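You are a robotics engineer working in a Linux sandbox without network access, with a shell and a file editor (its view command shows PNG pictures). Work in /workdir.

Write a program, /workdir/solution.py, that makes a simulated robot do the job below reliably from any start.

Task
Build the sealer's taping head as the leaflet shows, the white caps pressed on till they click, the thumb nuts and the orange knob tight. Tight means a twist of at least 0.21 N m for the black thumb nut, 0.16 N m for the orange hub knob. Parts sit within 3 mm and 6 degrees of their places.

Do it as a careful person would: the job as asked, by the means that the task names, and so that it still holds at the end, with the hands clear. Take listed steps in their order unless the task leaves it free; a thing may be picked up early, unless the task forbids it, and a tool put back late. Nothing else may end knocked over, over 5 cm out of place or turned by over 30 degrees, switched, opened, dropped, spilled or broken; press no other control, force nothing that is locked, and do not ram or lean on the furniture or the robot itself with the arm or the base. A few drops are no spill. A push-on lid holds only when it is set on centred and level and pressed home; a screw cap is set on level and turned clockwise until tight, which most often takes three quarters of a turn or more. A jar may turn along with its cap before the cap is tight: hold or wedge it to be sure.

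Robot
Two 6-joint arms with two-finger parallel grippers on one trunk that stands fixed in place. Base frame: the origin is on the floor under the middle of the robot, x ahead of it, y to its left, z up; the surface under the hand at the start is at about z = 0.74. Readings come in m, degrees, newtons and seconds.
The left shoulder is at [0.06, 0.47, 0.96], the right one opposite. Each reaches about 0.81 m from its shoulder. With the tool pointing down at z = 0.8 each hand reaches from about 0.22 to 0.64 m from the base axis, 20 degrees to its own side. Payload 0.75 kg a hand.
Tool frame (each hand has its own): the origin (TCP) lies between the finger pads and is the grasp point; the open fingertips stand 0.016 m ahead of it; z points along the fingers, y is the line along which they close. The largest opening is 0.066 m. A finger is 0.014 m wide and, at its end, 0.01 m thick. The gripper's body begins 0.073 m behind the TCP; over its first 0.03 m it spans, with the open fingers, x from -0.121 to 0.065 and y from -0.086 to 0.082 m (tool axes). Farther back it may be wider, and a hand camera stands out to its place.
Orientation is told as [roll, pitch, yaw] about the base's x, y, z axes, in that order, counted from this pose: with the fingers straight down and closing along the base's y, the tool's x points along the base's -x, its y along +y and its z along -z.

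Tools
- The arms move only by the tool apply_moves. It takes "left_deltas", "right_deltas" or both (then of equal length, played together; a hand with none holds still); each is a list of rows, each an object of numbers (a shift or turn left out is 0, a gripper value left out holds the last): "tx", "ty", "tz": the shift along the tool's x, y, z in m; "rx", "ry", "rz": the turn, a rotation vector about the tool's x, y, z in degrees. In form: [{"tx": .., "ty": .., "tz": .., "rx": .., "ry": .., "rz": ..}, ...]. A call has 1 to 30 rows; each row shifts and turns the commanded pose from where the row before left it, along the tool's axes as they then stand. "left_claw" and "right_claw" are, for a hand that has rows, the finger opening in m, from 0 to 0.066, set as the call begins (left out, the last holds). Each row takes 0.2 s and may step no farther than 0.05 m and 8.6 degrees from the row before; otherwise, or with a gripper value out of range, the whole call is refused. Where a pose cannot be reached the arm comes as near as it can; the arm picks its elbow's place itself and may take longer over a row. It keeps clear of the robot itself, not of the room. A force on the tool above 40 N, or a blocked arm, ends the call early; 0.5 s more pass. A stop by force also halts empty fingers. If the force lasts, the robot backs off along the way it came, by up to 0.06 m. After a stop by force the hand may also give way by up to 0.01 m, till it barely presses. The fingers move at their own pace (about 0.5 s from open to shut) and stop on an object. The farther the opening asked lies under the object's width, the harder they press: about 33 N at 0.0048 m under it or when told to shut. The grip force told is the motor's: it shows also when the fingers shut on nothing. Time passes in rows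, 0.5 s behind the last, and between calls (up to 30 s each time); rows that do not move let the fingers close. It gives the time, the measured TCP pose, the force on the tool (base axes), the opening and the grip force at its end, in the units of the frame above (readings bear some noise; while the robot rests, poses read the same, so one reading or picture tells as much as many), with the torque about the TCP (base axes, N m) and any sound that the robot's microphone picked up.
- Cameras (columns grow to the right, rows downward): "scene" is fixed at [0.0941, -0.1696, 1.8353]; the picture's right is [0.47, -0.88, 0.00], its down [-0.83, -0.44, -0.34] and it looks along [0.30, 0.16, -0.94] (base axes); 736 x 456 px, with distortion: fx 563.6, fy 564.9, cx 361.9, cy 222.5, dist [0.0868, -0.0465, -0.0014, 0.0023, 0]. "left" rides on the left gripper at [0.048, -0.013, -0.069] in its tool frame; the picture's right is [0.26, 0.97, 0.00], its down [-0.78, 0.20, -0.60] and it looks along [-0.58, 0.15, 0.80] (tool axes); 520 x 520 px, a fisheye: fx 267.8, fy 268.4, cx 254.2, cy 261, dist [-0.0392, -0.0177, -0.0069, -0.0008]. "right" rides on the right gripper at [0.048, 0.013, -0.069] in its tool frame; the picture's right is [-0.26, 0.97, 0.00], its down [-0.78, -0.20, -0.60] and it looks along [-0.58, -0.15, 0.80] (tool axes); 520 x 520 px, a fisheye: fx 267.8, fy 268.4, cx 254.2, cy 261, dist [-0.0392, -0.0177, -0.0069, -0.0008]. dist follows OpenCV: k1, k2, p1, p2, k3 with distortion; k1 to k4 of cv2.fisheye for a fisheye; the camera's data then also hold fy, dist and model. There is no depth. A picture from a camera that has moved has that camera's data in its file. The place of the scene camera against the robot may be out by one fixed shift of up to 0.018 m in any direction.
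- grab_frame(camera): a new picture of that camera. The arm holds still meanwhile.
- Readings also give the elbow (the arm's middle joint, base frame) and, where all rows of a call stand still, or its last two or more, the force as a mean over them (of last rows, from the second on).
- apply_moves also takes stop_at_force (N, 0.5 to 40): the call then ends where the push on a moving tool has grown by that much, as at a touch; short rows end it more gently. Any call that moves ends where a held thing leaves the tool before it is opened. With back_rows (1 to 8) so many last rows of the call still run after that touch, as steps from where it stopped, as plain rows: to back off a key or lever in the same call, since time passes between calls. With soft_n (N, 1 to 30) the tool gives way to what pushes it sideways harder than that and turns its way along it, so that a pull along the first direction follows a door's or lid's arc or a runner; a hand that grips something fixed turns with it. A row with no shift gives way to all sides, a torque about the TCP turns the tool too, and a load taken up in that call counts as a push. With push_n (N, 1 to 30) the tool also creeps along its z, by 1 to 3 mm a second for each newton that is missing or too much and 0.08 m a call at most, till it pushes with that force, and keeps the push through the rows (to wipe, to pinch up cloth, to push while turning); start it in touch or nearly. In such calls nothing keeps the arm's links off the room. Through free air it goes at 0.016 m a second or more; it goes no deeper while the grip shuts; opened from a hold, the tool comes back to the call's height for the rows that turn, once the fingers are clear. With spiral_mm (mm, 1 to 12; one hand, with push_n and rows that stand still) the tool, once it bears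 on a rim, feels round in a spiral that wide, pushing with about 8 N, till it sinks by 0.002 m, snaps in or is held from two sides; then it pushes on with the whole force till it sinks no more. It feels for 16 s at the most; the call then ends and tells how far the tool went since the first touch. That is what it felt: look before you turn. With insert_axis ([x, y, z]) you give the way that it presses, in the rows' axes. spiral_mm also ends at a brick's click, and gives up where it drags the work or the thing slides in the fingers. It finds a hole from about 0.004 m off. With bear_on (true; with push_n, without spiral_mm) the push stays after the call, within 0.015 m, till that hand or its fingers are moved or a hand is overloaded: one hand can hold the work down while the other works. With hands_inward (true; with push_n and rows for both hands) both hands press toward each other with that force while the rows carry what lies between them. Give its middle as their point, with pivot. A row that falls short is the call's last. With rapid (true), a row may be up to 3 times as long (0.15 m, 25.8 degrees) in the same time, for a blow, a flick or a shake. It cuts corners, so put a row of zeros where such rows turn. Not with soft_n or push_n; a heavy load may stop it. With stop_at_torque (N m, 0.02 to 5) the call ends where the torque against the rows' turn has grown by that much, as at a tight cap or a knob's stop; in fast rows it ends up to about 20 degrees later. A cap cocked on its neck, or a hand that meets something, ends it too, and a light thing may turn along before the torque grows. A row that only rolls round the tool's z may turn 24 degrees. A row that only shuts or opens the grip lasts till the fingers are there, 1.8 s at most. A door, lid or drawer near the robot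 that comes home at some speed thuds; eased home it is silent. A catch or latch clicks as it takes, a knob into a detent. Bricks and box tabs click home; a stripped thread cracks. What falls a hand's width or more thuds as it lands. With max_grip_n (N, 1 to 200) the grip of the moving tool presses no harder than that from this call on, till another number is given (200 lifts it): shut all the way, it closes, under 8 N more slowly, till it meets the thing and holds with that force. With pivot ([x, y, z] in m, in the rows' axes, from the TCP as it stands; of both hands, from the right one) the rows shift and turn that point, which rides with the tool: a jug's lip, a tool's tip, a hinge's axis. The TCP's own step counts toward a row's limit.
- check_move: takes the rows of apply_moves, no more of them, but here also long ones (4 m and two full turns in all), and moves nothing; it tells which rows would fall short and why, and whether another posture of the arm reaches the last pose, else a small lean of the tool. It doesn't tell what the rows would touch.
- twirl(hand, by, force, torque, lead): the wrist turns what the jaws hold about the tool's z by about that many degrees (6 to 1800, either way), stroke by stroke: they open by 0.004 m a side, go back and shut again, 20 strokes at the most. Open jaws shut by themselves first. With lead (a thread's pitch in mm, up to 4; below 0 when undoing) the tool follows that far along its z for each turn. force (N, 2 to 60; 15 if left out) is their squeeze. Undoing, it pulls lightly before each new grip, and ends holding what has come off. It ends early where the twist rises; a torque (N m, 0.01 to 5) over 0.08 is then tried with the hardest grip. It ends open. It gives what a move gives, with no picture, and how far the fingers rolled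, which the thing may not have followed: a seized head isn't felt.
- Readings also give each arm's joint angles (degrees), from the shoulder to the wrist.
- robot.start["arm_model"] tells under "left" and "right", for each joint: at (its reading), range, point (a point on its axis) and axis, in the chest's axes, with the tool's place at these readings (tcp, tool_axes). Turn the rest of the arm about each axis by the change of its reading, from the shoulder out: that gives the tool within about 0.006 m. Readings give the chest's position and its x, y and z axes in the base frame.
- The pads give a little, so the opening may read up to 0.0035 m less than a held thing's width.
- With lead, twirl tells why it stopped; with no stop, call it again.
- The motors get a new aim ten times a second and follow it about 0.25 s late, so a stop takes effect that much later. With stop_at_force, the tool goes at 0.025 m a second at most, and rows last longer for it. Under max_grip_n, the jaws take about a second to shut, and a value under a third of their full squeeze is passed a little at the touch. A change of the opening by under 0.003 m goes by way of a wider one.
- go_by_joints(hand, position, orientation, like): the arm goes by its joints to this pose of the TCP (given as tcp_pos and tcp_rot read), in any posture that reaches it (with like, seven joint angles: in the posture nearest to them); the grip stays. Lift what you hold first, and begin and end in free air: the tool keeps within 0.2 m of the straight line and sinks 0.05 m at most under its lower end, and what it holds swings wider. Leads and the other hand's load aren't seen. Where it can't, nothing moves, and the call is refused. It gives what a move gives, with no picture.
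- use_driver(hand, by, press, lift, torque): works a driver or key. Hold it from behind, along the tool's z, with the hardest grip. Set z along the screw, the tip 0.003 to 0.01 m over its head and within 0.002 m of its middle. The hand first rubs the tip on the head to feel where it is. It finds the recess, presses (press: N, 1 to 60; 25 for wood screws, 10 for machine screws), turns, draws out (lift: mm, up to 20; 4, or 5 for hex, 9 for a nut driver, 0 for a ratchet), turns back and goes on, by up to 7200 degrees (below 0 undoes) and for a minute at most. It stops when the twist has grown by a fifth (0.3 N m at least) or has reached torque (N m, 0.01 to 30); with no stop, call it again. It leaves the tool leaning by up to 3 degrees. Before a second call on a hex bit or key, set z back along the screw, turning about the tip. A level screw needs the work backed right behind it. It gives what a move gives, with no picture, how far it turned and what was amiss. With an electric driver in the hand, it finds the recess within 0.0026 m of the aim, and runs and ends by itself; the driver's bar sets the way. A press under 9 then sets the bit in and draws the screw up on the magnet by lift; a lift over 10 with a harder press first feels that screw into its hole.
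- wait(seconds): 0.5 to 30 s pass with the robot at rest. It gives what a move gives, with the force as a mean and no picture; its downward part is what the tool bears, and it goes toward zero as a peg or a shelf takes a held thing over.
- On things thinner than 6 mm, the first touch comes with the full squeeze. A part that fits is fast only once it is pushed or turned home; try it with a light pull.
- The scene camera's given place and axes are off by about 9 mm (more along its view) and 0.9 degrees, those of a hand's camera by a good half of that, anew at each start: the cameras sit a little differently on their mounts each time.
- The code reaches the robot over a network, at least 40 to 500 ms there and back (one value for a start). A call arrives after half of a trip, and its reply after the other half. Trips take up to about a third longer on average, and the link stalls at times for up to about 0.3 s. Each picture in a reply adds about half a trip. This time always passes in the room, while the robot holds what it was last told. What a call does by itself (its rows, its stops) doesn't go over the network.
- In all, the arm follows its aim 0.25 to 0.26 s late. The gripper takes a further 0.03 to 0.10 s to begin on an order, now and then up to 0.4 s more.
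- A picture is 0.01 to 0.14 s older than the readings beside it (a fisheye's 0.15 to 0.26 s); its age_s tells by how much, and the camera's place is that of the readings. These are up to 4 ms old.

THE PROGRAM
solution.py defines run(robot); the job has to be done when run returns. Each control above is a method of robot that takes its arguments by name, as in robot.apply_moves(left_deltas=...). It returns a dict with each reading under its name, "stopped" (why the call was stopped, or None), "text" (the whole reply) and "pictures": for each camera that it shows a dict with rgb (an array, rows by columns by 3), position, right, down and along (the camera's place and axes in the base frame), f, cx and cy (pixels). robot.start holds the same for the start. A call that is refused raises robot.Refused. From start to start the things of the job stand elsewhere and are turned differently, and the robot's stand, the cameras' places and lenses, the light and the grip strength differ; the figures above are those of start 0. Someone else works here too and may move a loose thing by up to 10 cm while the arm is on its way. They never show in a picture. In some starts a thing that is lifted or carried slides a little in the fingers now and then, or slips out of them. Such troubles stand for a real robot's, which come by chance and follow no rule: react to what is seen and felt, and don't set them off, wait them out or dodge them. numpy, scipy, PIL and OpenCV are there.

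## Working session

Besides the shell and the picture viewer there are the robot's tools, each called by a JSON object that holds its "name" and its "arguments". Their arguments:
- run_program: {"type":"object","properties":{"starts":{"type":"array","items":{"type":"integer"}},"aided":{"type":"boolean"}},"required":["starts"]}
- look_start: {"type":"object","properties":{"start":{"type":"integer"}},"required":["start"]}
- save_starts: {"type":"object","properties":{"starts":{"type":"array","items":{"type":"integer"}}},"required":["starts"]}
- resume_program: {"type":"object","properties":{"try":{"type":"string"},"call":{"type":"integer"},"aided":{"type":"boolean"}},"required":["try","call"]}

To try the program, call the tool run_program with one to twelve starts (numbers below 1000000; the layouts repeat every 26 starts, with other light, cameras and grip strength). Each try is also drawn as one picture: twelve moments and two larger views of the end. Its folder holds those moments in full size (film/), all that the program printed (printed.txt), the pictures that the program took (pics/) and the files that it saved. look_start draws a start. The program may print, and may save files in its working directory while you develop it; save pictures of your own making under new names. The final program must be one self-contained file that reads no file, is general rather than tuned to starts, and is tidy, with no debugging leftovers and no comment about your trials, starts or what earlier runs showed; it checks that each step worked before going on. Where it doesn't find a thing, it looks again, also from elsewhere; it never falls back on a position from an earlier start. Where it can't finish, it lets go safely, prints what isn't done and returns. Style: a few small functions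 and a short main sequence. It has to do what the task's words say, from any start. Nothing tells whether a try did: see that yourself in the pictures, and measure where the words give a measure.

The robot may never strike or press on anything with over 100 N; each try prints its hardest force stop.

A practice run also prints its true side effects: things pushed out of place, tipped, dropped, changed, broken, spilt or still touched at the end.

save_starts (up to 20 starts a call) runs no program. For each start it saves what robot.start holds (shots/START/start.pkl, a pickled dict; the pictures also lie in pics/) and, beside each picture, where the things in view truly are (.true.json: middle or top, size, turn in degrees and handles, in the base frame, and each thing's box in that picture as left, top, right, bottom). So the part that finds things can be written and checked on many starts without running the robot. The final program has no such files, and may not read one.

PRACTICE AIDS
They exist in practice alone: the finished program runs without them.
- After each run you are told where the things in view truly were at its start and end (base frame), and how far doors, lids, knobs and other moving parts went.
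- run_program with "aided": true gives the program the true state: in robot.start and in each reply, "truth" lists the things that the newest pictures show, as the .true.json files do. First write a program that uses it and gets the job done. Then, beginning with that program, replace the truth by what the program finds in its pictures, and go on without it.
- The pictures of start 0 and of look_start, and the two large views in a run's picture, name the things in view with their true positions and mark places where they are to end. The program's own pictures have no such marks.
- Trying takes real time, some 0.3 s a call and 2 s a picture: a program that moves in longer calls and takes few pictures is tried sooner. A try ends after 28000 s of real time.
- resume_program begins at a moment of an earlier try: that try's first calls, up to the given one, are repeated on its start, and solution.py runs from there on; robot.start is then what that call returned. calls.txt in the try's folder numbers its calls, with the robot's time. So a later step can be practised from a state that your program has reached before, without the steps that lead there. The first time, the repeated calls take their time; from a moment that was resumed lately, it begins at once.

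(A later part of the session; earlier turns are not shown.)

```bash
cd /workdir; cat src/d_hand.py src/e_kinematics.py src/f_find.py
```

```text
# ---------------------------------------------------------------- the hand, in tool axes

def line(a, b, n):
    return np.linspace(a, b, n, dtype=float)


def cage(*levels):
    """Points on the edges of a tapering box, whose levels are (z, x from, x to, y from, y to)."""
    rings = np.array([[(x0, y0, z), (x1, y0, z), (x1, y1, z), (x0, y1, z)] for z, x0, x1, y0, y1 in levels], float)
    return np.vstack([line(rings, np.roll(rings, 1, 1), 5).reshape(-1, 3), line(rings[1:], rings[:-1], 5).reshape(-1, 3)])


FINGER = [cage((16.3, -1.5, 8.5, 0, 1.5), (-35, -19, 19, 4.5, 23)),
          cage((-35, -19, 19, 4.5, 23), (-42, -22, 27, 5, 25), (-54, -26, 28, 6, 27), (-73, -26, 22, 6, 27))]
FINGER_EDGES = [line((-2.3, .2, 13.9), (-22.6, 5.55, -45), 30), line((8.9, 2.2, 14.2), (18.5, 22, -32.4), 30),
                line((.5, 0, 16.3), (6.5, 0, 16.3), 5)]


def both_fingers(points, gap):
    return [(points + (0, gap / 2, 0)) * (1, side, 1) for side in (1, -1)]


def finger_edges(eye, gap):
    """Points on the outline of the open fingers, with outward normals."""
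    points, normals = [], []
    for edge in FINGER_EDGES:
        for run, inner in zip(both_fingers(edge, gap), both_fingers(np.array((2, 5, -12)), gap)):
            normal = unit(np.cross(run - eye, run[-1] - run[0]))
            points.append(run)
            normals.append(normal * np.sign(((run - inner) * normal).sum(1))[:, None])
    return np.vstack(points), np.vstack(normals)


def true_mount(view, told, gap):
    """The camera's true pose on the tool, found from where it sees the open fingers."""
    view.T, black = told, COLOURS['black'][view.code]
    points, normals = finger_edges(view.eye, gap)
    shift, steps = np.zeros(3), np.indices((11, 11, 11)).reshape(3, -1).T - 5
    for size in (3, 1):
        shifts = shift + size * steps
        inside, outside = (view.at(black, view.pixels(points + side * size * normals - shifts[:, None]))
                           for side in (-.7, .7))
        shift = shifts[np.argsort((outside - inside).mean(1))[:5]].mean(0)
    start = pose(shift) @ told

    def look(motion, span):
        view.T = inv(motion) @ start
        points, normals = finger_edges(view.eye, gap)
        found = trace(view, points, normals, np.full(len(points), 'black'), np.full(len(points), True), span)
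        return found._replace(points=put(motion, points))

    return inv(align(look, pose(start[:3, 3]), (5, 5, 5, .2, .2, .2), 10)[0]) @ start


def blank_hand(view, tool, gap, only_front=False):
    """Masks the fingers in a view; only their front faces hide what is held between them."""
    parts = [part[part[:, 0] > 8] if only_front else part for part in FINGER]
    view.blank([put(tool, points) for part in parts for points in both_fingers(part, gap)], 3)


# ---------------------------------------------------------------- the arms' geometry

SHOULDER = {'left': np.array((60., 470, 960)), 'right': np.array((60., -470, 960))}
UPPER_ARM, FOREARM, HAND = np.array((60., 0, 300)), 300, 199.8
DOWN = np.diag((-1., 1, -1))


def poses(places, rots):
    places, rots = np.asarray(places), np.asarray(rots)
    T = np.zeros(np.broadcast_shapes(places.shape[:-1], rots.shape[:-2]) + (4, 4))
    T[..., :3, :3], T[..., :3, 3], T[..., 3, 3] = rots, places, 1
    return T


def about(axis, degrees):
    """Turns about one of the axes 0, 1, 2, for any array of angles."""
    angle, i, j = np.radians(degrees), (axis + 1) % 3, (axis + 2) % 3
    rots = np.zeros(np.shape(angle) + (3, 3))
    rots[..., axis, axis], rots[..., i, i], rots[..., j, j] = 1, np.cos(angle), np.cos(angle)
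    rots[..., j, i], rots[..., i, j] = np.sin(angle), -np.sin(angle)
    return rots


def links_of(side, q):
    """The places and axes of the six joints, and the tool's pose."""
    rot, axes = np.eye(3), []
    for k, axis in enumerate((2, 1, 1, 2, 1, 2)):
        rot = rot @ about(axis, q[..., k])
        axes.append(rot[..., axis])
        if k == 1:
            elbow = SHOULDER[side] + rot @ UPPER_ARM
    wrist = elbow + FOREARM * axes[3]
    places = np.stack(np.broadcast_arrays(SHOULDER[side], SHOULDER[side], elbow, wrist, wrist, wrist), -2)
    return places, np.stack(axes, -2), poses(wrist + HAND * axes[5], rot)


def tool_of(side, q):
    return links_of(side, q)[2]


def joints_of(side, T):
    """The joint angles for tool poses, elbow up."""
    wrist = T[..., :3, 3] - HAND * T[..., :3, 2] - SHOULDER[side]
    upper, crank = length(UPPER_ARM), np.arctan2(UPPER_ARM[0], UPPER_ARM[2])
    bend = np.arccos(np.clip((length(wrist) ** 2 - upper ** 2 - FOREARM ** 2) / (2 * upper * FOREARM), -1, 1))
    lean = np.arctan2(length(wrist[..., :2]), wrist[..., 2])
    lean = lean - np.arctan2(FOREARM * np.sin(bend), upper + FOREARM * np.cos(bend))
    waist = np.arctan2(wrist[..., 1], wrist[..., 0])
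    M = np.swapaxes(about(2, np.degrees(waist)) @ about(1, np.degrees(lean + bend)), -1, -2) @ T[..., :3, :3]
    return np.degrees(np.stack([waist, lean - crank, bend + crank, np.arctan2(M[..., 1, 2], M[..., 0, 2]),
                                np.arccos(np.clip(M[..., 2, 2], -1, 1)), np.arctan2(M[..., 2, 1], -M[..., 2, 0])], -1))


class Model:
    """How an arm's true geometry differs from its readings, learnt from pictures of the base plate.

    The 18 errors are the joints' offsets, the base's shift and turn, and the camera's shift and turn."""
    SPREAD = np.diag((.3, .4, .3, 2.5, 2, 2.2, 1.5, 1.2, 1, .2, .35, .15, .6, .6, .6, .3, .3, .06))
    SPREAD[(0, 7, 6), (3, 3, 4)] = -.78, -2, 6.6

    def __init__(self, side, mount):
        self.side, self.first_mount, self.errors, self.sightings = side, mount, np.zeros(18), []

    @property
    def base(self):
        return pose(SHOULDER[self.side] + self.errors[6:9], spin(self.errors[9:12])) @ pose(-SHOULDER[self.side])

    @property
    def mount(self):
        return self.first_mount @ pose(self.errors[12:15], spin(self.errors[15:]))

    def tool(self, q):
        return self.base @ tool_of(self.side, q + self.errors[:6])

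    def joints(self, T):
        return joints_of(self.side, inv(self.base) @ T) - self.errors[:6]

    def add_sighting(self, q, camera_on_plate, information):
        doubt = np.linalg.inv(information) + np.diag(np.repeat((.3, .05), 3) ** 2)
        self.sightings.append((q, camera_on_plate, np.linalg.cholesky(np.linalg.inv(doubt)).T))

    def misfit(self, scaled_errors, plate_pose):
        self.errors = self.SPREAD @ scaled_errors
        q, cameras, weights = map(np.array, zip(*self.sightings))
        seen, expected = plate_pose @ cameras, self.tool(q) @ self.mount
        miss = np.c_[(seen - expected)[:, :3, 3], spin_of(seen[:, :3, :3] @ np.swapaxes(expected[:, :3, :3], 1, 2))]
        miss = np.einsum('nij,nj->ni', weights, miss)
        return np.r_[scaled_errors, (miss / (1 + length(miss)[:, None] ** 2 / 25) ** .25).ravel()]


def calibrate(models, plate, plate_known=True):
    """Fits the arms' errors, and the plate's place unless that is known, to all sightings."""
    start = plate.T

    def misfit(x):
        plate.T = start if plate_known else start @ pose((*10 * x[:2], 0), turn('z', x[2]))
        return np.concatenate([x[:3] / 20] + [model.misfit(part, plate.T)
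                                              for model, part in zip(models, x[3:].reshape(-1, 18))])

    first = np.concatenate([np.zeros(3)] + [np.linalg.solve(Model.SPREAD, model.errors) for model in models])
    misfit(least_squares(misfit, first, method='lm', max_nfev=8 * len(first), ftol=1e-4).x)


# ---------------------------------------------------------------- finding things

def plate_guesses(view):
    """Poses at which a yellow slab of the plate's size might lie on the table."""
    points = grid(np.arange(100, 750, 8), np.arange(-450, 450, 8), [TABLE + 16])[:, :, 0]
    pixels = view.pixels(points)
    yellow = (COLOURS['yellow'][view.at(view.code, pixels)] - .35) * view.at(view.clear, pixels)
    for yaw in (0, -12, 12, -24, 24):
        local = grid(np.arange(-160, 161, 8), np.arange(-160, 161, 8)) @ turn('z', yaw)[:2, :2]
        score = cv2.filter2D(yellow.astype(np.float32), -1, (abs(local) < (55, 150)).all(-1).astype(np.float32))
        score[(abs(points[..., :2] - (430, 0)) > (160, 220)).any(-1)] = 0
        yield pose(points.reshape(-1, 3)[score.argmax()] - (0, 0, 16), turn('z', yaw))


def first_sight_of_plate(view):
    """The plate as this view, whose pose is only roughly known, puts it; the view's pose is corrected to match."""
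    start, best = view.T, (0, None, view.T)
    for guess in plate_guesses(view):
        view.T, plate = start, Thing('plate', guess)
        fit_things([plate], [view], [], (20, 20, 6, 2, 2, 6), 40)
        fit_things([plate], [view], [], (10, 10, 6, 2, 2, 3), 20)
        level = pose((*plate.T[:2, 3], TABLE), turn('z', spin_of(plate.T[:3, :3])[2]))
        best = max(best, (support([plate], [view], [])[0], level, level @ inv(plate.T) @ start), key=lambda b: b[0])
    view.T = best[2]
    return Thing('plate', best[1]) if best[0] > .3 else None


UPRIGHT, LYING, UPTURNED = (turn('y', angle) for angle in (0, 90, 180))
CYLINDER = [(UPRIGHT, [0]), (LYING, range(0, 180, 12))]
ONE_SIDED = [(UPRIGHT, [0]), (UPTURNED, [0]), (LYING, range(0, 360, 20))]
ANY_YAW = [(UPRIGHT, range(0, 360, 4))]
# For each kind: how many there are, and the ways it can rest with the yaws at which each looks different.
STOCK = {
    'board': (1, ANY_YAW), 'leaflet': (1, [(turn('y', -62), range(-30, 31, 2))]), 'cover': (1, ANY_YAW),
    'roll': (1, [(UPRIGHT, [0])]), 'hub': (1, [(UPRIGHT, range(0, 120, 10))]),
    'black arm': (1, ANY_YAW), 'blue arm': (1, ANY_YAW),
    'link': (1, [(UPRIGHT, range(0, 180, 2))]), 'rack': (1, []),
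    'red roller': (1, CYLINDER), 'black roller': (1, CYLINDER), 'brass roller': (1, CYLINDER),
    'knob': (1, [(UPRIGHT, range(0, 60, 10)), (UPTURNED, range(0, 60, 10)), (LYING, range(0, 360, 20))]),
    'white roller': (2, CYLINDER), 'nut': (3, ONE_SIDED), 'cap': (2, ONE_SIDED), 'tube': (3, CYLINDER)}
FURNITURE, SCREWS = ('plate', 'board', 'leaflet', 'rack'), ('nut', 'knob')
LEVELS = TABLE + np.array((0, 10, 16, 80))


class Volume:
    """For each cell of a box and each colour, the share of the views that see this colour there."""
    CELL, LOW, HIGH = 3, np.array((190, -790, TABLE + 2)), np.array((860, 790, TABLE + 102))
    CHANNELS = ['green', 'brass', 'red', 'orange', 'blue', 'wood', 'brown', 'black', 'white', 'grey']
    ALIKE = {'yellow': ['brass'], 'steel': ['grey', 'white'], 'grey': ['grey', 'white'], 'white': ['white', 'grey'],
             'bush': ['white', 'grey'], 'core': ['wood'], 'ruddy': ['red', 'orange'], 'hole': []}

    def __init__(self, views, on_table=None):
        self.cells = grid(*(np.arange(a, b, self.CELL) for a, b in zip(self.LOW, self.HIGH)))
        self.shares = np.zeros(self.cells.shape[:3] + (len(self.CHANNELS),), np.uint8)
        self.unseen = np.zeros(self.cells.shape[:3], np.uint8)
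        table = np.stack([COLOURS[c] * 255 for c in self.CHANNELS], 1).astype(np.uint8)
        for k in range(0, len(self.cells), 16):
            cells = self.cells[k:k + 16]
            total, weights = np.zeros(self.shares[k:k + 16].shape, np.float32), np.zeros(cells.shape[:3], np.float32)
            for view in views:
                near = (length(cells[:, :, 0] - view.eye) < 480) & (view.at(view.clear, view.pixels(cells[:, :, 0])) > 0)
                pixels = view.pixels(cells[near])
                weight = view.at(view.clear, pixels) * np.float32(300 / length(cells[near] - view.eye)) ** 2
                weights[near] += weight
                total[near] += table[view.at(view.code, pixels)] * weight[..., None]
            self.shares[k:k + 16] = total / (weights[..., None] + .2)
            self.unseen[k:k + 16] = 255 * .2 / (weights + .2)
        if on_table is None:
            green = cv2.erode(np.uint8(self.shares[:, :, 0, 0] > 150), np.ones((5, 5)))
            on_table = cv2.dilate(cv2.fillConvexPoly(0 * green, cv2.convexHull(cv2.findNonZero(green)), 1), np.ones((3, 3)))
        self.on_table, self.open = on_table, self.shares * cv2.dilate(on_table, np.ones((9, 9)))[..., None, None]

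    def holds(self, thing):
        """Whether the thing is over the table."""
        cell = np.clip((thing.centre - self.LOW)[:2] / self.CELL, 0, np.array(self.on_table.shape) - 1).astype(int)
        return thing.kind == 'leaflet' or self.on_table[tuple(cell)]

    def channels(self, colour):
        return [self.CHANNELS.index(c) for c in self.ALIKE.get(colour, [colour])]

    def explain(self, thing):
        """Takes a thing's own colours out of the cells above and below it."""
        if thing.kind == 'leaflet':
            local = put(inv(thing.T), self.cells[:, :, 0])
            self.open[(abs(local[..., 1]) < 225) & (local[..., 2] < 15)] = 0
        for solid, frame in zip(thing.shape.solids, thing.shape.frames):
            ring = outline(solid._replace(r=solid.r + 3), 2)[0]
            points = put(thing.T @ frame, [(*p, z) for p in ring for z in (solid.z0, solid.z1)])
            hull = cv2.convexHull(np.rint((points - self.LOW)[:, 1::-1] / self.CELL).astype(np.int32))
            under = cv2.fillConvexPoly(0 * self.on_table, hull, 1) > 0
            haze = points[:, 2].max() + (20 if 'grey' in self.ALIKE.get(solid.colour, '') else 200)
            for channel in self.channels(solid.colour):
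                self.open[under, :int((haze - self.LOW[2]) / self.CELL), channel] = 0

    def guesses(self, kind, rest, yaws, count):
        """Scores and poses at which the colours inside a thing of this kind fit and those round it do not."""
        shape, found = SHAPES[kind], []
        channel = self.channels(shape.solids[0].colour)[0]
        fresh, seen = np.pad(self.open[..., channel], 1), np.pad(self.shares[..., channel] + self.unseen, 1, 'edge')

        def share(volume, cells, offsets):
            index = np.clip(cells[:, None] + np.rint(offsets / self.CELL).astype(int) + 1, 1, np.array(volume.shape) - 1)
            return volume[index[..., 0], index[..., 1], index[..., 2]].mean(1) / 255

        lowest = (shape.rims[:, :3] @ rest[2]).min()
        inside, outside = shape.probes(rest)
        first = inside[inside[:, 2].argmax()]
        anchors = np.argwhere(self.open[..., channel] > 110)
        feet = self.LOW[2] + self.CELL * anchors[:, 2] - first[2] + lowest
        anchors = anchors[abs(feet[:, None] - LEVELS[:1 if kind in FURNITURE else 4 if kind in SCREWS else 3]).min(1) <= 1.5]
        for yaw in yaws:
            rot, cells = turn('z', yaw), anchors
            for probes, keep in ((8, 300 + 6000 // len(yaws)), (80, 20 + 1000 // len(yaws))):
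                score = share(fresh, cells, (inside[:probes] - first) @ rot.T)
                score -= .8 * share(seen, cells, (outside[:probes] - first) @ rot.T)
                best = np.argsort(-score)[:keep]
                cells, score = cells[best], score[best]
            found += zip(score, poses(self.LOW + self.CELL * cells - rot @ first, rot @ rest))
        found = sorted((f for f in found if f[0] > .15), key=lambda f: -f[0])
        places = np.array([T for _, T in found]).reshape(-1, 4, 4)
        centres, axes = places[:, :3] @ (*shape.centre, 1), places[:, :3, 0 if shape.radius > 55 else 2]
        left, chosen = np.arange(len(found)), []
        while len(left) and len(chosen) < count:
            chosen.append(left[0])
            left = left[(length(centres[left] - centres[left[0]]) > 12) | (axes[left] @ axes[left[0]] < .7)]
        return [found[k] for k in chosen]


def views_of(thing, views, count=5):
    """The views that show the thing largest."""
    points = put(thing.T, thing.shape.rims[::4, :3])
    worth = [view.at(view.clear, view.pixels(points)).mean() / length(thing.centre - view.eye) ** 2 for view in views]
    return [views[k] for k in np.argsort(worth)[::-1][:count] if worth[k] > 0] or views[:1]


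def settle(thing, views, scene):
    """Fits a thing freely, and takes it to rest level on a known surface if that fits the views about as well."""
    lean = min(10, 500 / thing.shape.radius)
    fit_things([thing], views, scene, (5, 5, 5, lean, lean, 8), 10 if thing.shape.radius < 70 else 20)
    free, thing.support, thing.level = thing.T, support([thing], views, scene)[0], False
    axis = free[:3, 2]
    level = np.array((0, 0, np.sign(axis[2]))) if abs(axis[2]) > .7 else unit(axis * (1, 1, 0))
    T = pose(thing.centre, spin(np.degrees(np.cross(axis, level))) @ free[:3, :3]) @ pose(-thing.shape.centre)
    drop = LEVELS - put(T, thing.shape.rims[:, :3])[:, 2].min()
    if abs(drop).min() < 4 and axis @ level > .96 and thing.support > .15:
        thing.T = pose((0, 0, drop[abs(drop).argmin()])) @ T
        fit_things([thing], views, scene, (2, 2, .5, .1, .1, 3), 3)
        flat = support([thing], views, scene)[0]
        thing.level = flat > .88 * thing.support
        thing.T, thing.support = (thing.T, flat) if thing.level else (free, thing.support)


def intrudes(thing, others):
    """Whether the thing reaches into the table or into one of the others."""
    points = put(thing.T, thing.shape.skin[::len(thing.shape.skin) // 150])
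    return points[:, 2].min() < TABLE - 2.5 - thing.shape.radius / 30 or any(
        np.mean(other.shape.distance(put(inv(other.T), points)) < -2) > .06
        or (other.kind == thing.kind and length(other.centre - thing.centre) < 12) for other in others)


def credit(thing, scene, phantoms):
    """The thing's support, less if it is small and rests on nothing known or was found wanting there before."""
    points = put(thing.T, thing.shape.skin[::len(thing.shape.skin) // 150]) - (0, 0, 3)
    floats = thing.shape.radius < 45 and points[:, 2].min() > TABLE + 1 and all(
        other.shape.distance(put(inv(other.T), points)).min() > 1 for other in scene)
    doubts = sum(other.kind == thing.kind and length(other.centre - thing.centre) < 10 for other in phantoms)
    return thing.support * .7 ** (floats + doubts)


def rack_guesses(views, scene):
    """The rack is mostly hidden by the cover, but the link lies across its rails."""
    places = [pose((*put(link.T, (x, y, 0))[:2], TABLE), turn('z', spin_of(link.T[:3, :3])[2] + yaw))
              for link in scene if link.kind == 'link'
              for x in (-10, 0, 10) for y in range(-80, 81, 20) for yaw in (-6, 0, 6)]
    racks = [Thing('rack', T) for T in places]
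    return sorted(racks, key=lambda rack: -support([rack], views_of(rack, views, 3), scene, 6)[0])[:6]


def find(kind, count, volume, views, scene, phantoms):
    """The things of this kind, up to count of them, that the views bear out."""
    queue, tried, found = list(enumerate(rack_guesses(views, scene))) if kind == 'rack' else [], [], []
    for rest in STOCK[kind][1]:
        things = [(score, Thing(kind, T)) for score, T in volume.guesses(kind, *rest, 60 if kind == 'tube' else 6 * count)]
        by_edges = sorted(things, key=lambda entry: -support([entry[1]], views_of(entry[1], views, 3), [], 4)[0])
        things = dict.fromkeys(thing for pair in zip(things, by_edges) for _, thing in pair)
        queue += zip(range(8 * count), things)
    for rank, thing in sorted(queue, key=lambda entry: entry[0]):
        if rank > 2 * count and sum(thing.support > (.3 if kind in ('board', 'leaflet') else .42) for thing in found) == count:
            break
        seen_in = views_of(thing, views, 5 if thing.shape.radius < 100 else 8)
        settle(thing, seen_in, scene)
        fits = [thing]
        for shift in (-7, 7) if .2 < thing.support < .42 and abs(thing.T[2, 2]) < .3 and kind != 'leaflet' else ():
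            fits.append(Thing(kind, thing.T @ pose((0, 0, shift))))
            settle(fits[-1], seen_in, scene)
        for fit in fits:
            fit.support = credit(fit, scene, phantoms)
        tried, found = [t for t in tried + fits if t.support > .23], []
        for thing in sorted(tried, key=lambda t: -t.support):
            if len(found) < count and volume.holds(thing) and not intrudes(thing, scene + found):
                found.append(thing)
    return found


def take_stock(views, scene, on_table=None, phantoms=()):
    """Adds to the scene all that it lacks and the views show; gives the map of the table top."""
    volume = Volume(views, on_table)
    for thing in scene:
        volume.explain(thing)
    for kind, (count, _) in STOCK.items():
        count -= sum(thing.kind == kind for thing in scene)
        for thing in find(kind, count, volume, views, scene, phantoms) if count else ():
            scene.append(thing)
            volume.explain(thing)
    return volume.on_table
```

```bash
cd /workdir; cat dev/log.py dev/try2.py lg.sh; cat tmp/t20.py; cat tmp/t22.py
```

```text
import pickle,time,traceback,builtins
np.set_printoptions(precision=1,suppress=True,linewidth=220)
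class Dev: calls=0; t=0; snaps=[]; f=None; bench=None; view=None; depth=0; part=0
def L(*a):
    Dev.f=Dev.f or open('log.txt','w'); builtins.print('%4d %6.1f'%(Dev.calls,Dev.t),*a,file=Dev.f,flush=True)
def wrap(owner,name,before=None,after=None):
    get=(lambda: globals()[name]) if owner is None else (lambda: getattr(owner,name)); old=get()
    def new(*a,**k):
        s=before(*a,**k) if before else None
        r=old(*a,**k)
        if after: after(r,s,*a,**k)
        return r
    globals().__setitem__(name,new) if owner is None else setattr(owner,name,new)
STD=('time:','left_','right_','chest','left joints','right joints','stops so far','truth')
def f1(a): return '['+' '.join('%.1f'%x for x in np.ravel(a))+']'
def f2(a): return '['+' '.join('%.2f'%x for x in np.ravel(a))+']'
def P6(T): return f1(T[:3,3])+f1(spin_of(T[:3,:3]))
def FT(arm): return 'F'+f1(arm.readings[arm.side+'_force'])+' T'+f2(arm.readings[arm.side+'_torque'])
def _call(r,s,arm,name,**k):
    Dev.calls+=1; R=arm.readings; Dev.t=R['time']
    odd=[l for l in R['text'].split('\n') if l and not l.startswith(STD)] if name!='grab_frame' else []
    opt=' '.join('%s=%s'%(a,np.round(b,3) if not isinstance(b,str) else b) for a,b in k.items() if 'deltas' not in a and a!='insert_axis')
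    if name!='grab_frame' and (odd or R['stopped'] or 'push' in opt or 'claw=0.0 ' in opt+' '): L('  call',opt,'gap %.1f'%arm.gap,'grip',R[arm.side+'_finger_force'],FT(arm),' | '.join(odd).replace('; the commanded pose is now the measured one','').replace(' (the readings are from after the stop)',''))
    if odd and not getattr(Dev,'keys',0) and 'sound' in ' '.join(odd): Dev.keys=1; L('KEYS',list(R))
    if R['stopped']: L('  .',[l for l in R['text'].split('\n') if l.startswith('stops so far')])
wrap(Arm,'call',after=_call)
def _look(v,s,arm):
    v.n=Dev.calls; v.side=arm.side; v.gap=arm.gap; v.mount=arm.model.mount; p=dict(arm.readings['pictures'][arm.side]); p['rgb']=cv2.imencode('.jpg',p['rgb'],[1,95,cv2.IMWRITE_JPEG_SAMPLING_FACTOR,cv2.IMWRITE_JPEG_SAMPLING_FACTOR_444])[1]
    pickle.dump(dict(pic=p,T=v.T,side=arm.side,gap=arm.gap,mount=v.mount,q=v.q,gain=v.gain,truth=arm.readings.get('truth')),open('v%04d.pkl'%v.n,'wb'))
wrap(Arm,'look',after=_look)
def _fol(r,s,arm,path,free=True,**k):
    T=path[-1]; p=arm.grip[:3,3] if arm.held else (0,0,0); e=put(arm.tool,p)-put(T,p)
    L('   %s %s n%d to %s miss %s%s %s'%(arm.side[0],'free' if free else 'touch',len(path),f1(put(T,p)),f1(e),f1(spin_of(arm.tool[:3,:3]@T[:3,:3].T)),FT(arm)))
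    pickle.dump(dict(n=Dev.calls,t=Dev.t,side=arm.side,free=free,held=arm.held and arm.held.kind,q0=s[0],aim0=s[1],bias0=s[2],target=arm.joints(np.array(path)),q=arm.q,aim=arm.aim,sent=Dev.sent,k=k,way=arm.landing[0],ok=r),open('moves.pkl','ab'))
wrap(Arm,'follow',lambda arm,*a,**k:(arm.q,arm.aim,arm.bias.copy()),_fol)
wrap(Arm,'send',lambda arm,aims,*a,**k:setattr(Dev,'sent',np.array(aims)))
def snap(tag,views,things,T0,scene):
    pickle.dump(dict(tag=tag,views=[(v.n,v.T) for v in views],ks=[scene.index(t) for t in things if t in scene],T0=T0,scene=[(t.kind,t.T,t.loose) for t in scene]),open('snaps.pkl','ab'))
def _ft0(things,*a,**k): Dev.depth+=1; return things[0].T
def _ft(r,T0,things,views,scene,spread,a=None,b=None):
    Dev.depth-=1
    if Dev.depth: return
    thing=things[0]; frame=a if isinstance(a,np.ndarray) else b
    F=pose(thing.centre) if frame is None else frame; d=inv(F)@thing.T@inv(T0)@F; s=support(things,views[-1:],scene)
    L('  fit',thing.kind,'v%d'%views[-1].n,'moved',P6(d),'sup %.2f/%d'%s,'at',f1(thing.centre),'yaw %.1f'%yaw_of(thing.T) if 'arm' in thing.kind else ''); snap('fit' if scene else 'grip',views,things,T0,scene or Dev.bench.scene)
wrap(None,'fit_things',_ft0,_ft); wrap(None,'search_fit',_ft0,_ft)
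def _fc(r,T0,view,things,scene,spread,reach):
    if Dev.depth: return
    p=put(view.T,(0,0,120)); d=view.T@inv(T0); L('  cam v%d'%view.n,'moved',f1(put(d,p)-p)+f2(spin_of(d[:3,:3])),'sup',*['%.2f/%d'%support([t],[view],scene) for t in things]); snap('cam',[view],things,T0,scene)
wrap(None,'fit_camera',lambda v,*a:v.T,_fc)
def describe(t): return '%s(%.0f %.0f %.0f t%.0f%s s%.2f)'%(t.kind,*t.centre,np.degrees(np.arccos(np.clip(t.T[2,2],-1,1))),'L' if t.level else '',t.support)
def _in(*a,**k): Dev.depth+=1; return time.process_time(),list(Dev.bench.scene) if Dev.bench else []
def _ts(r,s,views,scene,*a):
    Dev.depth-=1; L('stock %.0fs'%(time.process_time()-s[0]),len(scene),' '.join(describe(t) for t in scene if t not in s[1]))
    pickle.dump(dict(views=[(v.n,v.T) for v in views],scene=[(t.kind,t.T,t.loose,t.level) for t in scene],before=[(t.kind,t.T,t.loose,t.level) for t in s[1]],on_table=r),open('stock%04d.pkl'%Dev.calls,'wb'))
wrap(None,'take_stock',_in,_ts)
def _out(*a,**k): Dev.depth-=1
wrap(None,'first_sight_of_plate',_in,_out)
def tiltof(T): return np.degrees(np.arccos(np.clip(-T[2,2],-1,1)))*(1 if T[2,0]<=0 else -1)
def _pm(b,m,seat=None): L('MOVE',describe(m.thing),m.arm.side,'cost %.1f open %.0f tilt %.0f>%.0f'%(m.cost,m.opening,tiltof(m.source@m.grasp),tiltof(m.target@m.grasp)),'tcp',f1(m.grasp[:3,3]),'final' if m.final and seat else 'via',f1(m.target[:3,3]))
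wrap(None,'carry_out',_pm)
def note(name,owner=None): wrap(owner,name,lambda *a,**k:L(' '+name.upper(),*[x for x in a if isinstance(x,Exception)],*[describe(x) for x in a if isinstance(x,Thing) and name=='move_away']))
for n in('put_down','aim_at','lower','recover','move_away','set_aside','check_seated'): note(n)
for n in('search_near','search_all'): note(n,Bench)
wrap(None,'check_seated',after=lambda r,s,b,a,t,seat:L('SEATED' if r else 'NOT SEATED',t.kind,P6(b.report[0]),'lifted %.1f sup %.2f'%(b.report[1],t.support)))
wrap(Arm,'press',after=lambda r,s,arm,*a,**k:L('  pressed to',f1((arm.tool@arm.grip)[:3,3] if arm.held else arm.tool[:3,3])))
def _bi(b,robot): Dev.bench=b
wrap(Bench,'__init__',_bi)
def save_state(bench,extra=None):
    keep=[(a.robot,a.readings) for a in bench.arms]
    for a in bench.arms: a.robot=a.readings=None
    import io; f=io.BytesIO(); f.write(pickle.dumps(plain((bench,extra)))); open('state%04d.pkl'%Dev.calls,'wb').write(f.getvalue())
    for a,k in zip(bench.arms,keep): a.robot,a.readings=k
def plain(o,memo=None):
    memo={} if memo is None else memo
    if id(o) in memo: return memo[id(o)]
    if type(o).__name__ in('Bench','Arm','Model','Thing','Seat'):
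        d=memo[id(o)]={'__cls':type(o).__name__}; d.update({k:plain(v,memo) for k,v in o.__dict__.items()}); return d
    if isinstance(o,(list,tuple)): return type(o)(plain(x,memo) for x in o)
    if isinstance(o,dict): return {k:plain(v,memo) for k,v in o.items()}
    return o
def unplain(o,memo=None):
    memo={} if memo is None else memo
    if id(o) in memo: return memo[id(o)]
    if isinstance(o,dict) and '__cls' in o:
        x=memo[id(o)]=object.__new__(globals()[o['__cls']]); x.__dict__.update({k:unplain(v,memo) for k,v in o.items() if k!='__cls'}); return x
    if isinstance(o,(list,tuple)): return type(o)(unplain(x,memo) for x in o)
    if isinstance(o,dict): return {k:unplain(v,memo) for k,v in o.items()}
    return o
def load_state(path,robot):
    bench,extra=unplain(pickle.load(open(path,'rb'))); R=dict(robot.start); Dev.bench=bench; Dev.calls=int(path[-8:-4])
    for a in bench.arms: a.robot,a.readings=robot,R
    return bench,extra
def run(robot):
    try:
        bench=Bench(robot); bench.survey(); save_state(bench)
        late=bench.plate.T[1,3]>25 or abs(bench.plate.T[1,3])<25 and bench.plate.T[0,3]<400
        for seat in bench.seats[10:] if late else bench.seats[:10]:
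            try: fit_part(bench,seat)
            except Unfinished as e:
                L('UNFINISHED',e)
                if seat.kind not in('nut','cap','white roller','brass roller','knob'): break
            save_state(bench)
            if Dev.t>1300: break
    except Exception: L(traceback.format_exc()); print(traceback.format_exc()[-300:])
#!/bin/bash
# lg.sh run from to [all]
awk -v a=$2 -v b=$3 '$1+0>=a && $1+0<=b' runs/$1/log.txt | sed "s/  */ /g; s/^ //; s/-0\.0\b/0/g; s/\b0\.0\b/0/g; s/\b0\././g; s/^\([0-9]*\) \([0-9]*\)\.[0-9]/\1 \2/" | if [ -z "$4" ]; then grep -v ' free n\| touch n'; else cat; fi | cut -c1-${W:-220}
from dv import *
class FA:
    def __init__(s,side): s.side=side; s.model=Model(side,np.eye(4))
ARMS=[FA('left'),FA('right')]
def seats(P):
    A=[P@pose((*PIVOTS[0],16),turn('z',212)),P@pose((*PIVOTS[1],16),turn('z',148))]
    a,b=put(A[0],(BLACK_PIN_AT,0,14)),put(A[1],(BLUE_PIN_AT,0,14))
    o=[('black arm',A[0],56),('blue arm',A[1],56),('link',pose((a+b)/2,turn('z',np.degrees(np.arctan2(*(a-b)[1::-1])))),14.5),
       ('red roller',A[0]@pose((85,0,6)),60),('black roller',A[1]@pose((85,0,6)),60),('cap',A[0]@pose((85,0,58)),8),('cap',A[1]@pose((85,0,58)),8)]
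    o+=[(k,P@pose((*at,16)),56) for k,at in zip(('white roller','brass roller','white roller'),AXLES)]+[('tube',P@pose((*at,16)),72) for at in POSTS]
    o+=[('cover',P@pose((0,0,76)),12)]+[('nut',P@pose((*at,80)),8) for at in POSTS]+[('hub',P@pose((*MAST,16)),76),('roll',P@pose((*MAST,20)),41),('knob',P@pose((*MAST,82)),10)]
    return o
def tilt(T): 
    return np.degrees(np.arccos(-T[2,2]))*(1 if T[2,0]<=0 else -1)
if __name__=='__main__':
  for s in map(int,sys.argv[1:]):
    S=scene_of(s); P=S[0].T; c=grid(*(np.arange(a,b,3) for a,b in zip(Volume.LOW[:2],Volume.HIGH[:2]))); ot=np.uint8((c[...,0]>P[0,3]-160)&(abs(c[...,1]-P[1,3])<645)); t0=time.time(); o=''
    for kind,seat,entry in seats(P):
        C=[t for t in S if t.kind==kind and t.loose]
        if not C: continue
        t=min(C,key=lambda t:length(t.centre-seat[:3,3])); ter=Terrain([x for x in S if x is not t]); o+=' | '+kind+('' if t.T[2,2]>.95 else '(%.0f)'%np.degrees(np.arccos(t.T[2,2])))
        for n in range(4):
            m=plan_move(ARMS,ter,free_spots(ter,ot,length(t.shape.rims[:,:2]-t.shape.centre[:2]).max()),t,seat,entry)
            if not np.isfinite(m.cost): o+=' FAIL'; t.T=seat; break
            o+=' %s%.1f[%.0f>%.0f]'%(m.arm.side[0],m.cost,tilt(m.source@m.grasp),tilt(m.target@m.grasp)); t.T=m.target
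            if m.final: break
            a=np.degrees(np.arccos(t.T[2,2].clip(-1,1)))
            if 5<a<30: t.T=resting(kind,t.centre[:2],UPRIGHT)
            if a>95: t.T=resting(kind,t.centre[:2],turn('z',np.degrees(np.arctan2(t.T[1,2],t.T[0,2])))@LYING)
        t.loose=False
    print(s,P[:2,3].round(),'%.0fs'%(time.time()-t0),o.replace(' roller',''))
from t20 import *
s=int(sys.argv[1]); want=sys.argv[2]
S=scene_of(s); P=S[0].T; c=grid(*(np.arange(a,b,3) for a,b in zip(Volume.LOW[:2],Volume.HIGH[:2]))); ot=np.uint8((c[...,0]>P[0,3]-160)&(abs(c[...,1]-P[1,3])<645))
k=int(sys.argv[3]) if len(sys.argv)>3 else 0
for kind,seat,entry in seats(P):
    C=[t for t in S if t.kind==kind and t.loose]; t=min(C,key=lambda t:length(t.centre-seat[:3,3]))
    if kind==want:
        if not k: break
        k-=1
    t.T=seat; t.loose=False
ter=Terrain([x for x in S if x is not t]); G,hc=grasps_of(kind); print(kind,t.centre,seat[:3,3])
def rep(name,T,lift,room):
    tools=T@G; st=np.array([strain(a.model.joints(tools)) for a in ARMS]); st2=st+np.array([strain(a.model.joints(raised(tools,lift))) for a in ARMS])
    ok=np.isfinite(st2).any(0)&(tools[...,2,2]<-.087)&(abs(tools[...,2,1])<.3); X=tools[ok]; it=ter.drawn([Thing(kind,T)])
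    if not len(X): print(name,'none reach',np.isfinite(st).any(0).sum()); return
    f=ter.depths(X,finger_points(HOLDS[kind].width+7),ter.for_fingers[:1],[it]); b=ter.depths(X,BODY,ter.for_body[:1],[it+3])
    print(name,'reach',np.isfinite(st).any(0).sum(),ok.sum(),'fing ter/self',(f[0]<=0).sum(),(f[1]<=0).sum(),'body',(b[0]<=0).sum(),(b[1]<=0).sum(),'min depth',[round(float(x.min()),1) for x in f+b],'tilts',sorted({round(tilt(x)) for x in X[(np.max(f+b,0)<=0)[:,0]]}))
    cost=grasp_costs(ARMS,ter,Thing(kind,T),tools,lift,room)[0]; print('   finite',np.isfinite(cost).sum((1,2)),'best',cost.min((1,2)),'sweep',sweeps(cost).max((1,2)))
for T in equivalents(t): rep('source',T,30,SIDE_ROOM)
for d in (0,12,24): rep('drop%d'%d,raised(seat,d),entry+25-d,SIDE_ROOM[:1])
print('near',[(o.kind,o.centre.round()) for o in S if o is not t and o.shape.distance(put(inv(o.T),t.centre))<45])
```

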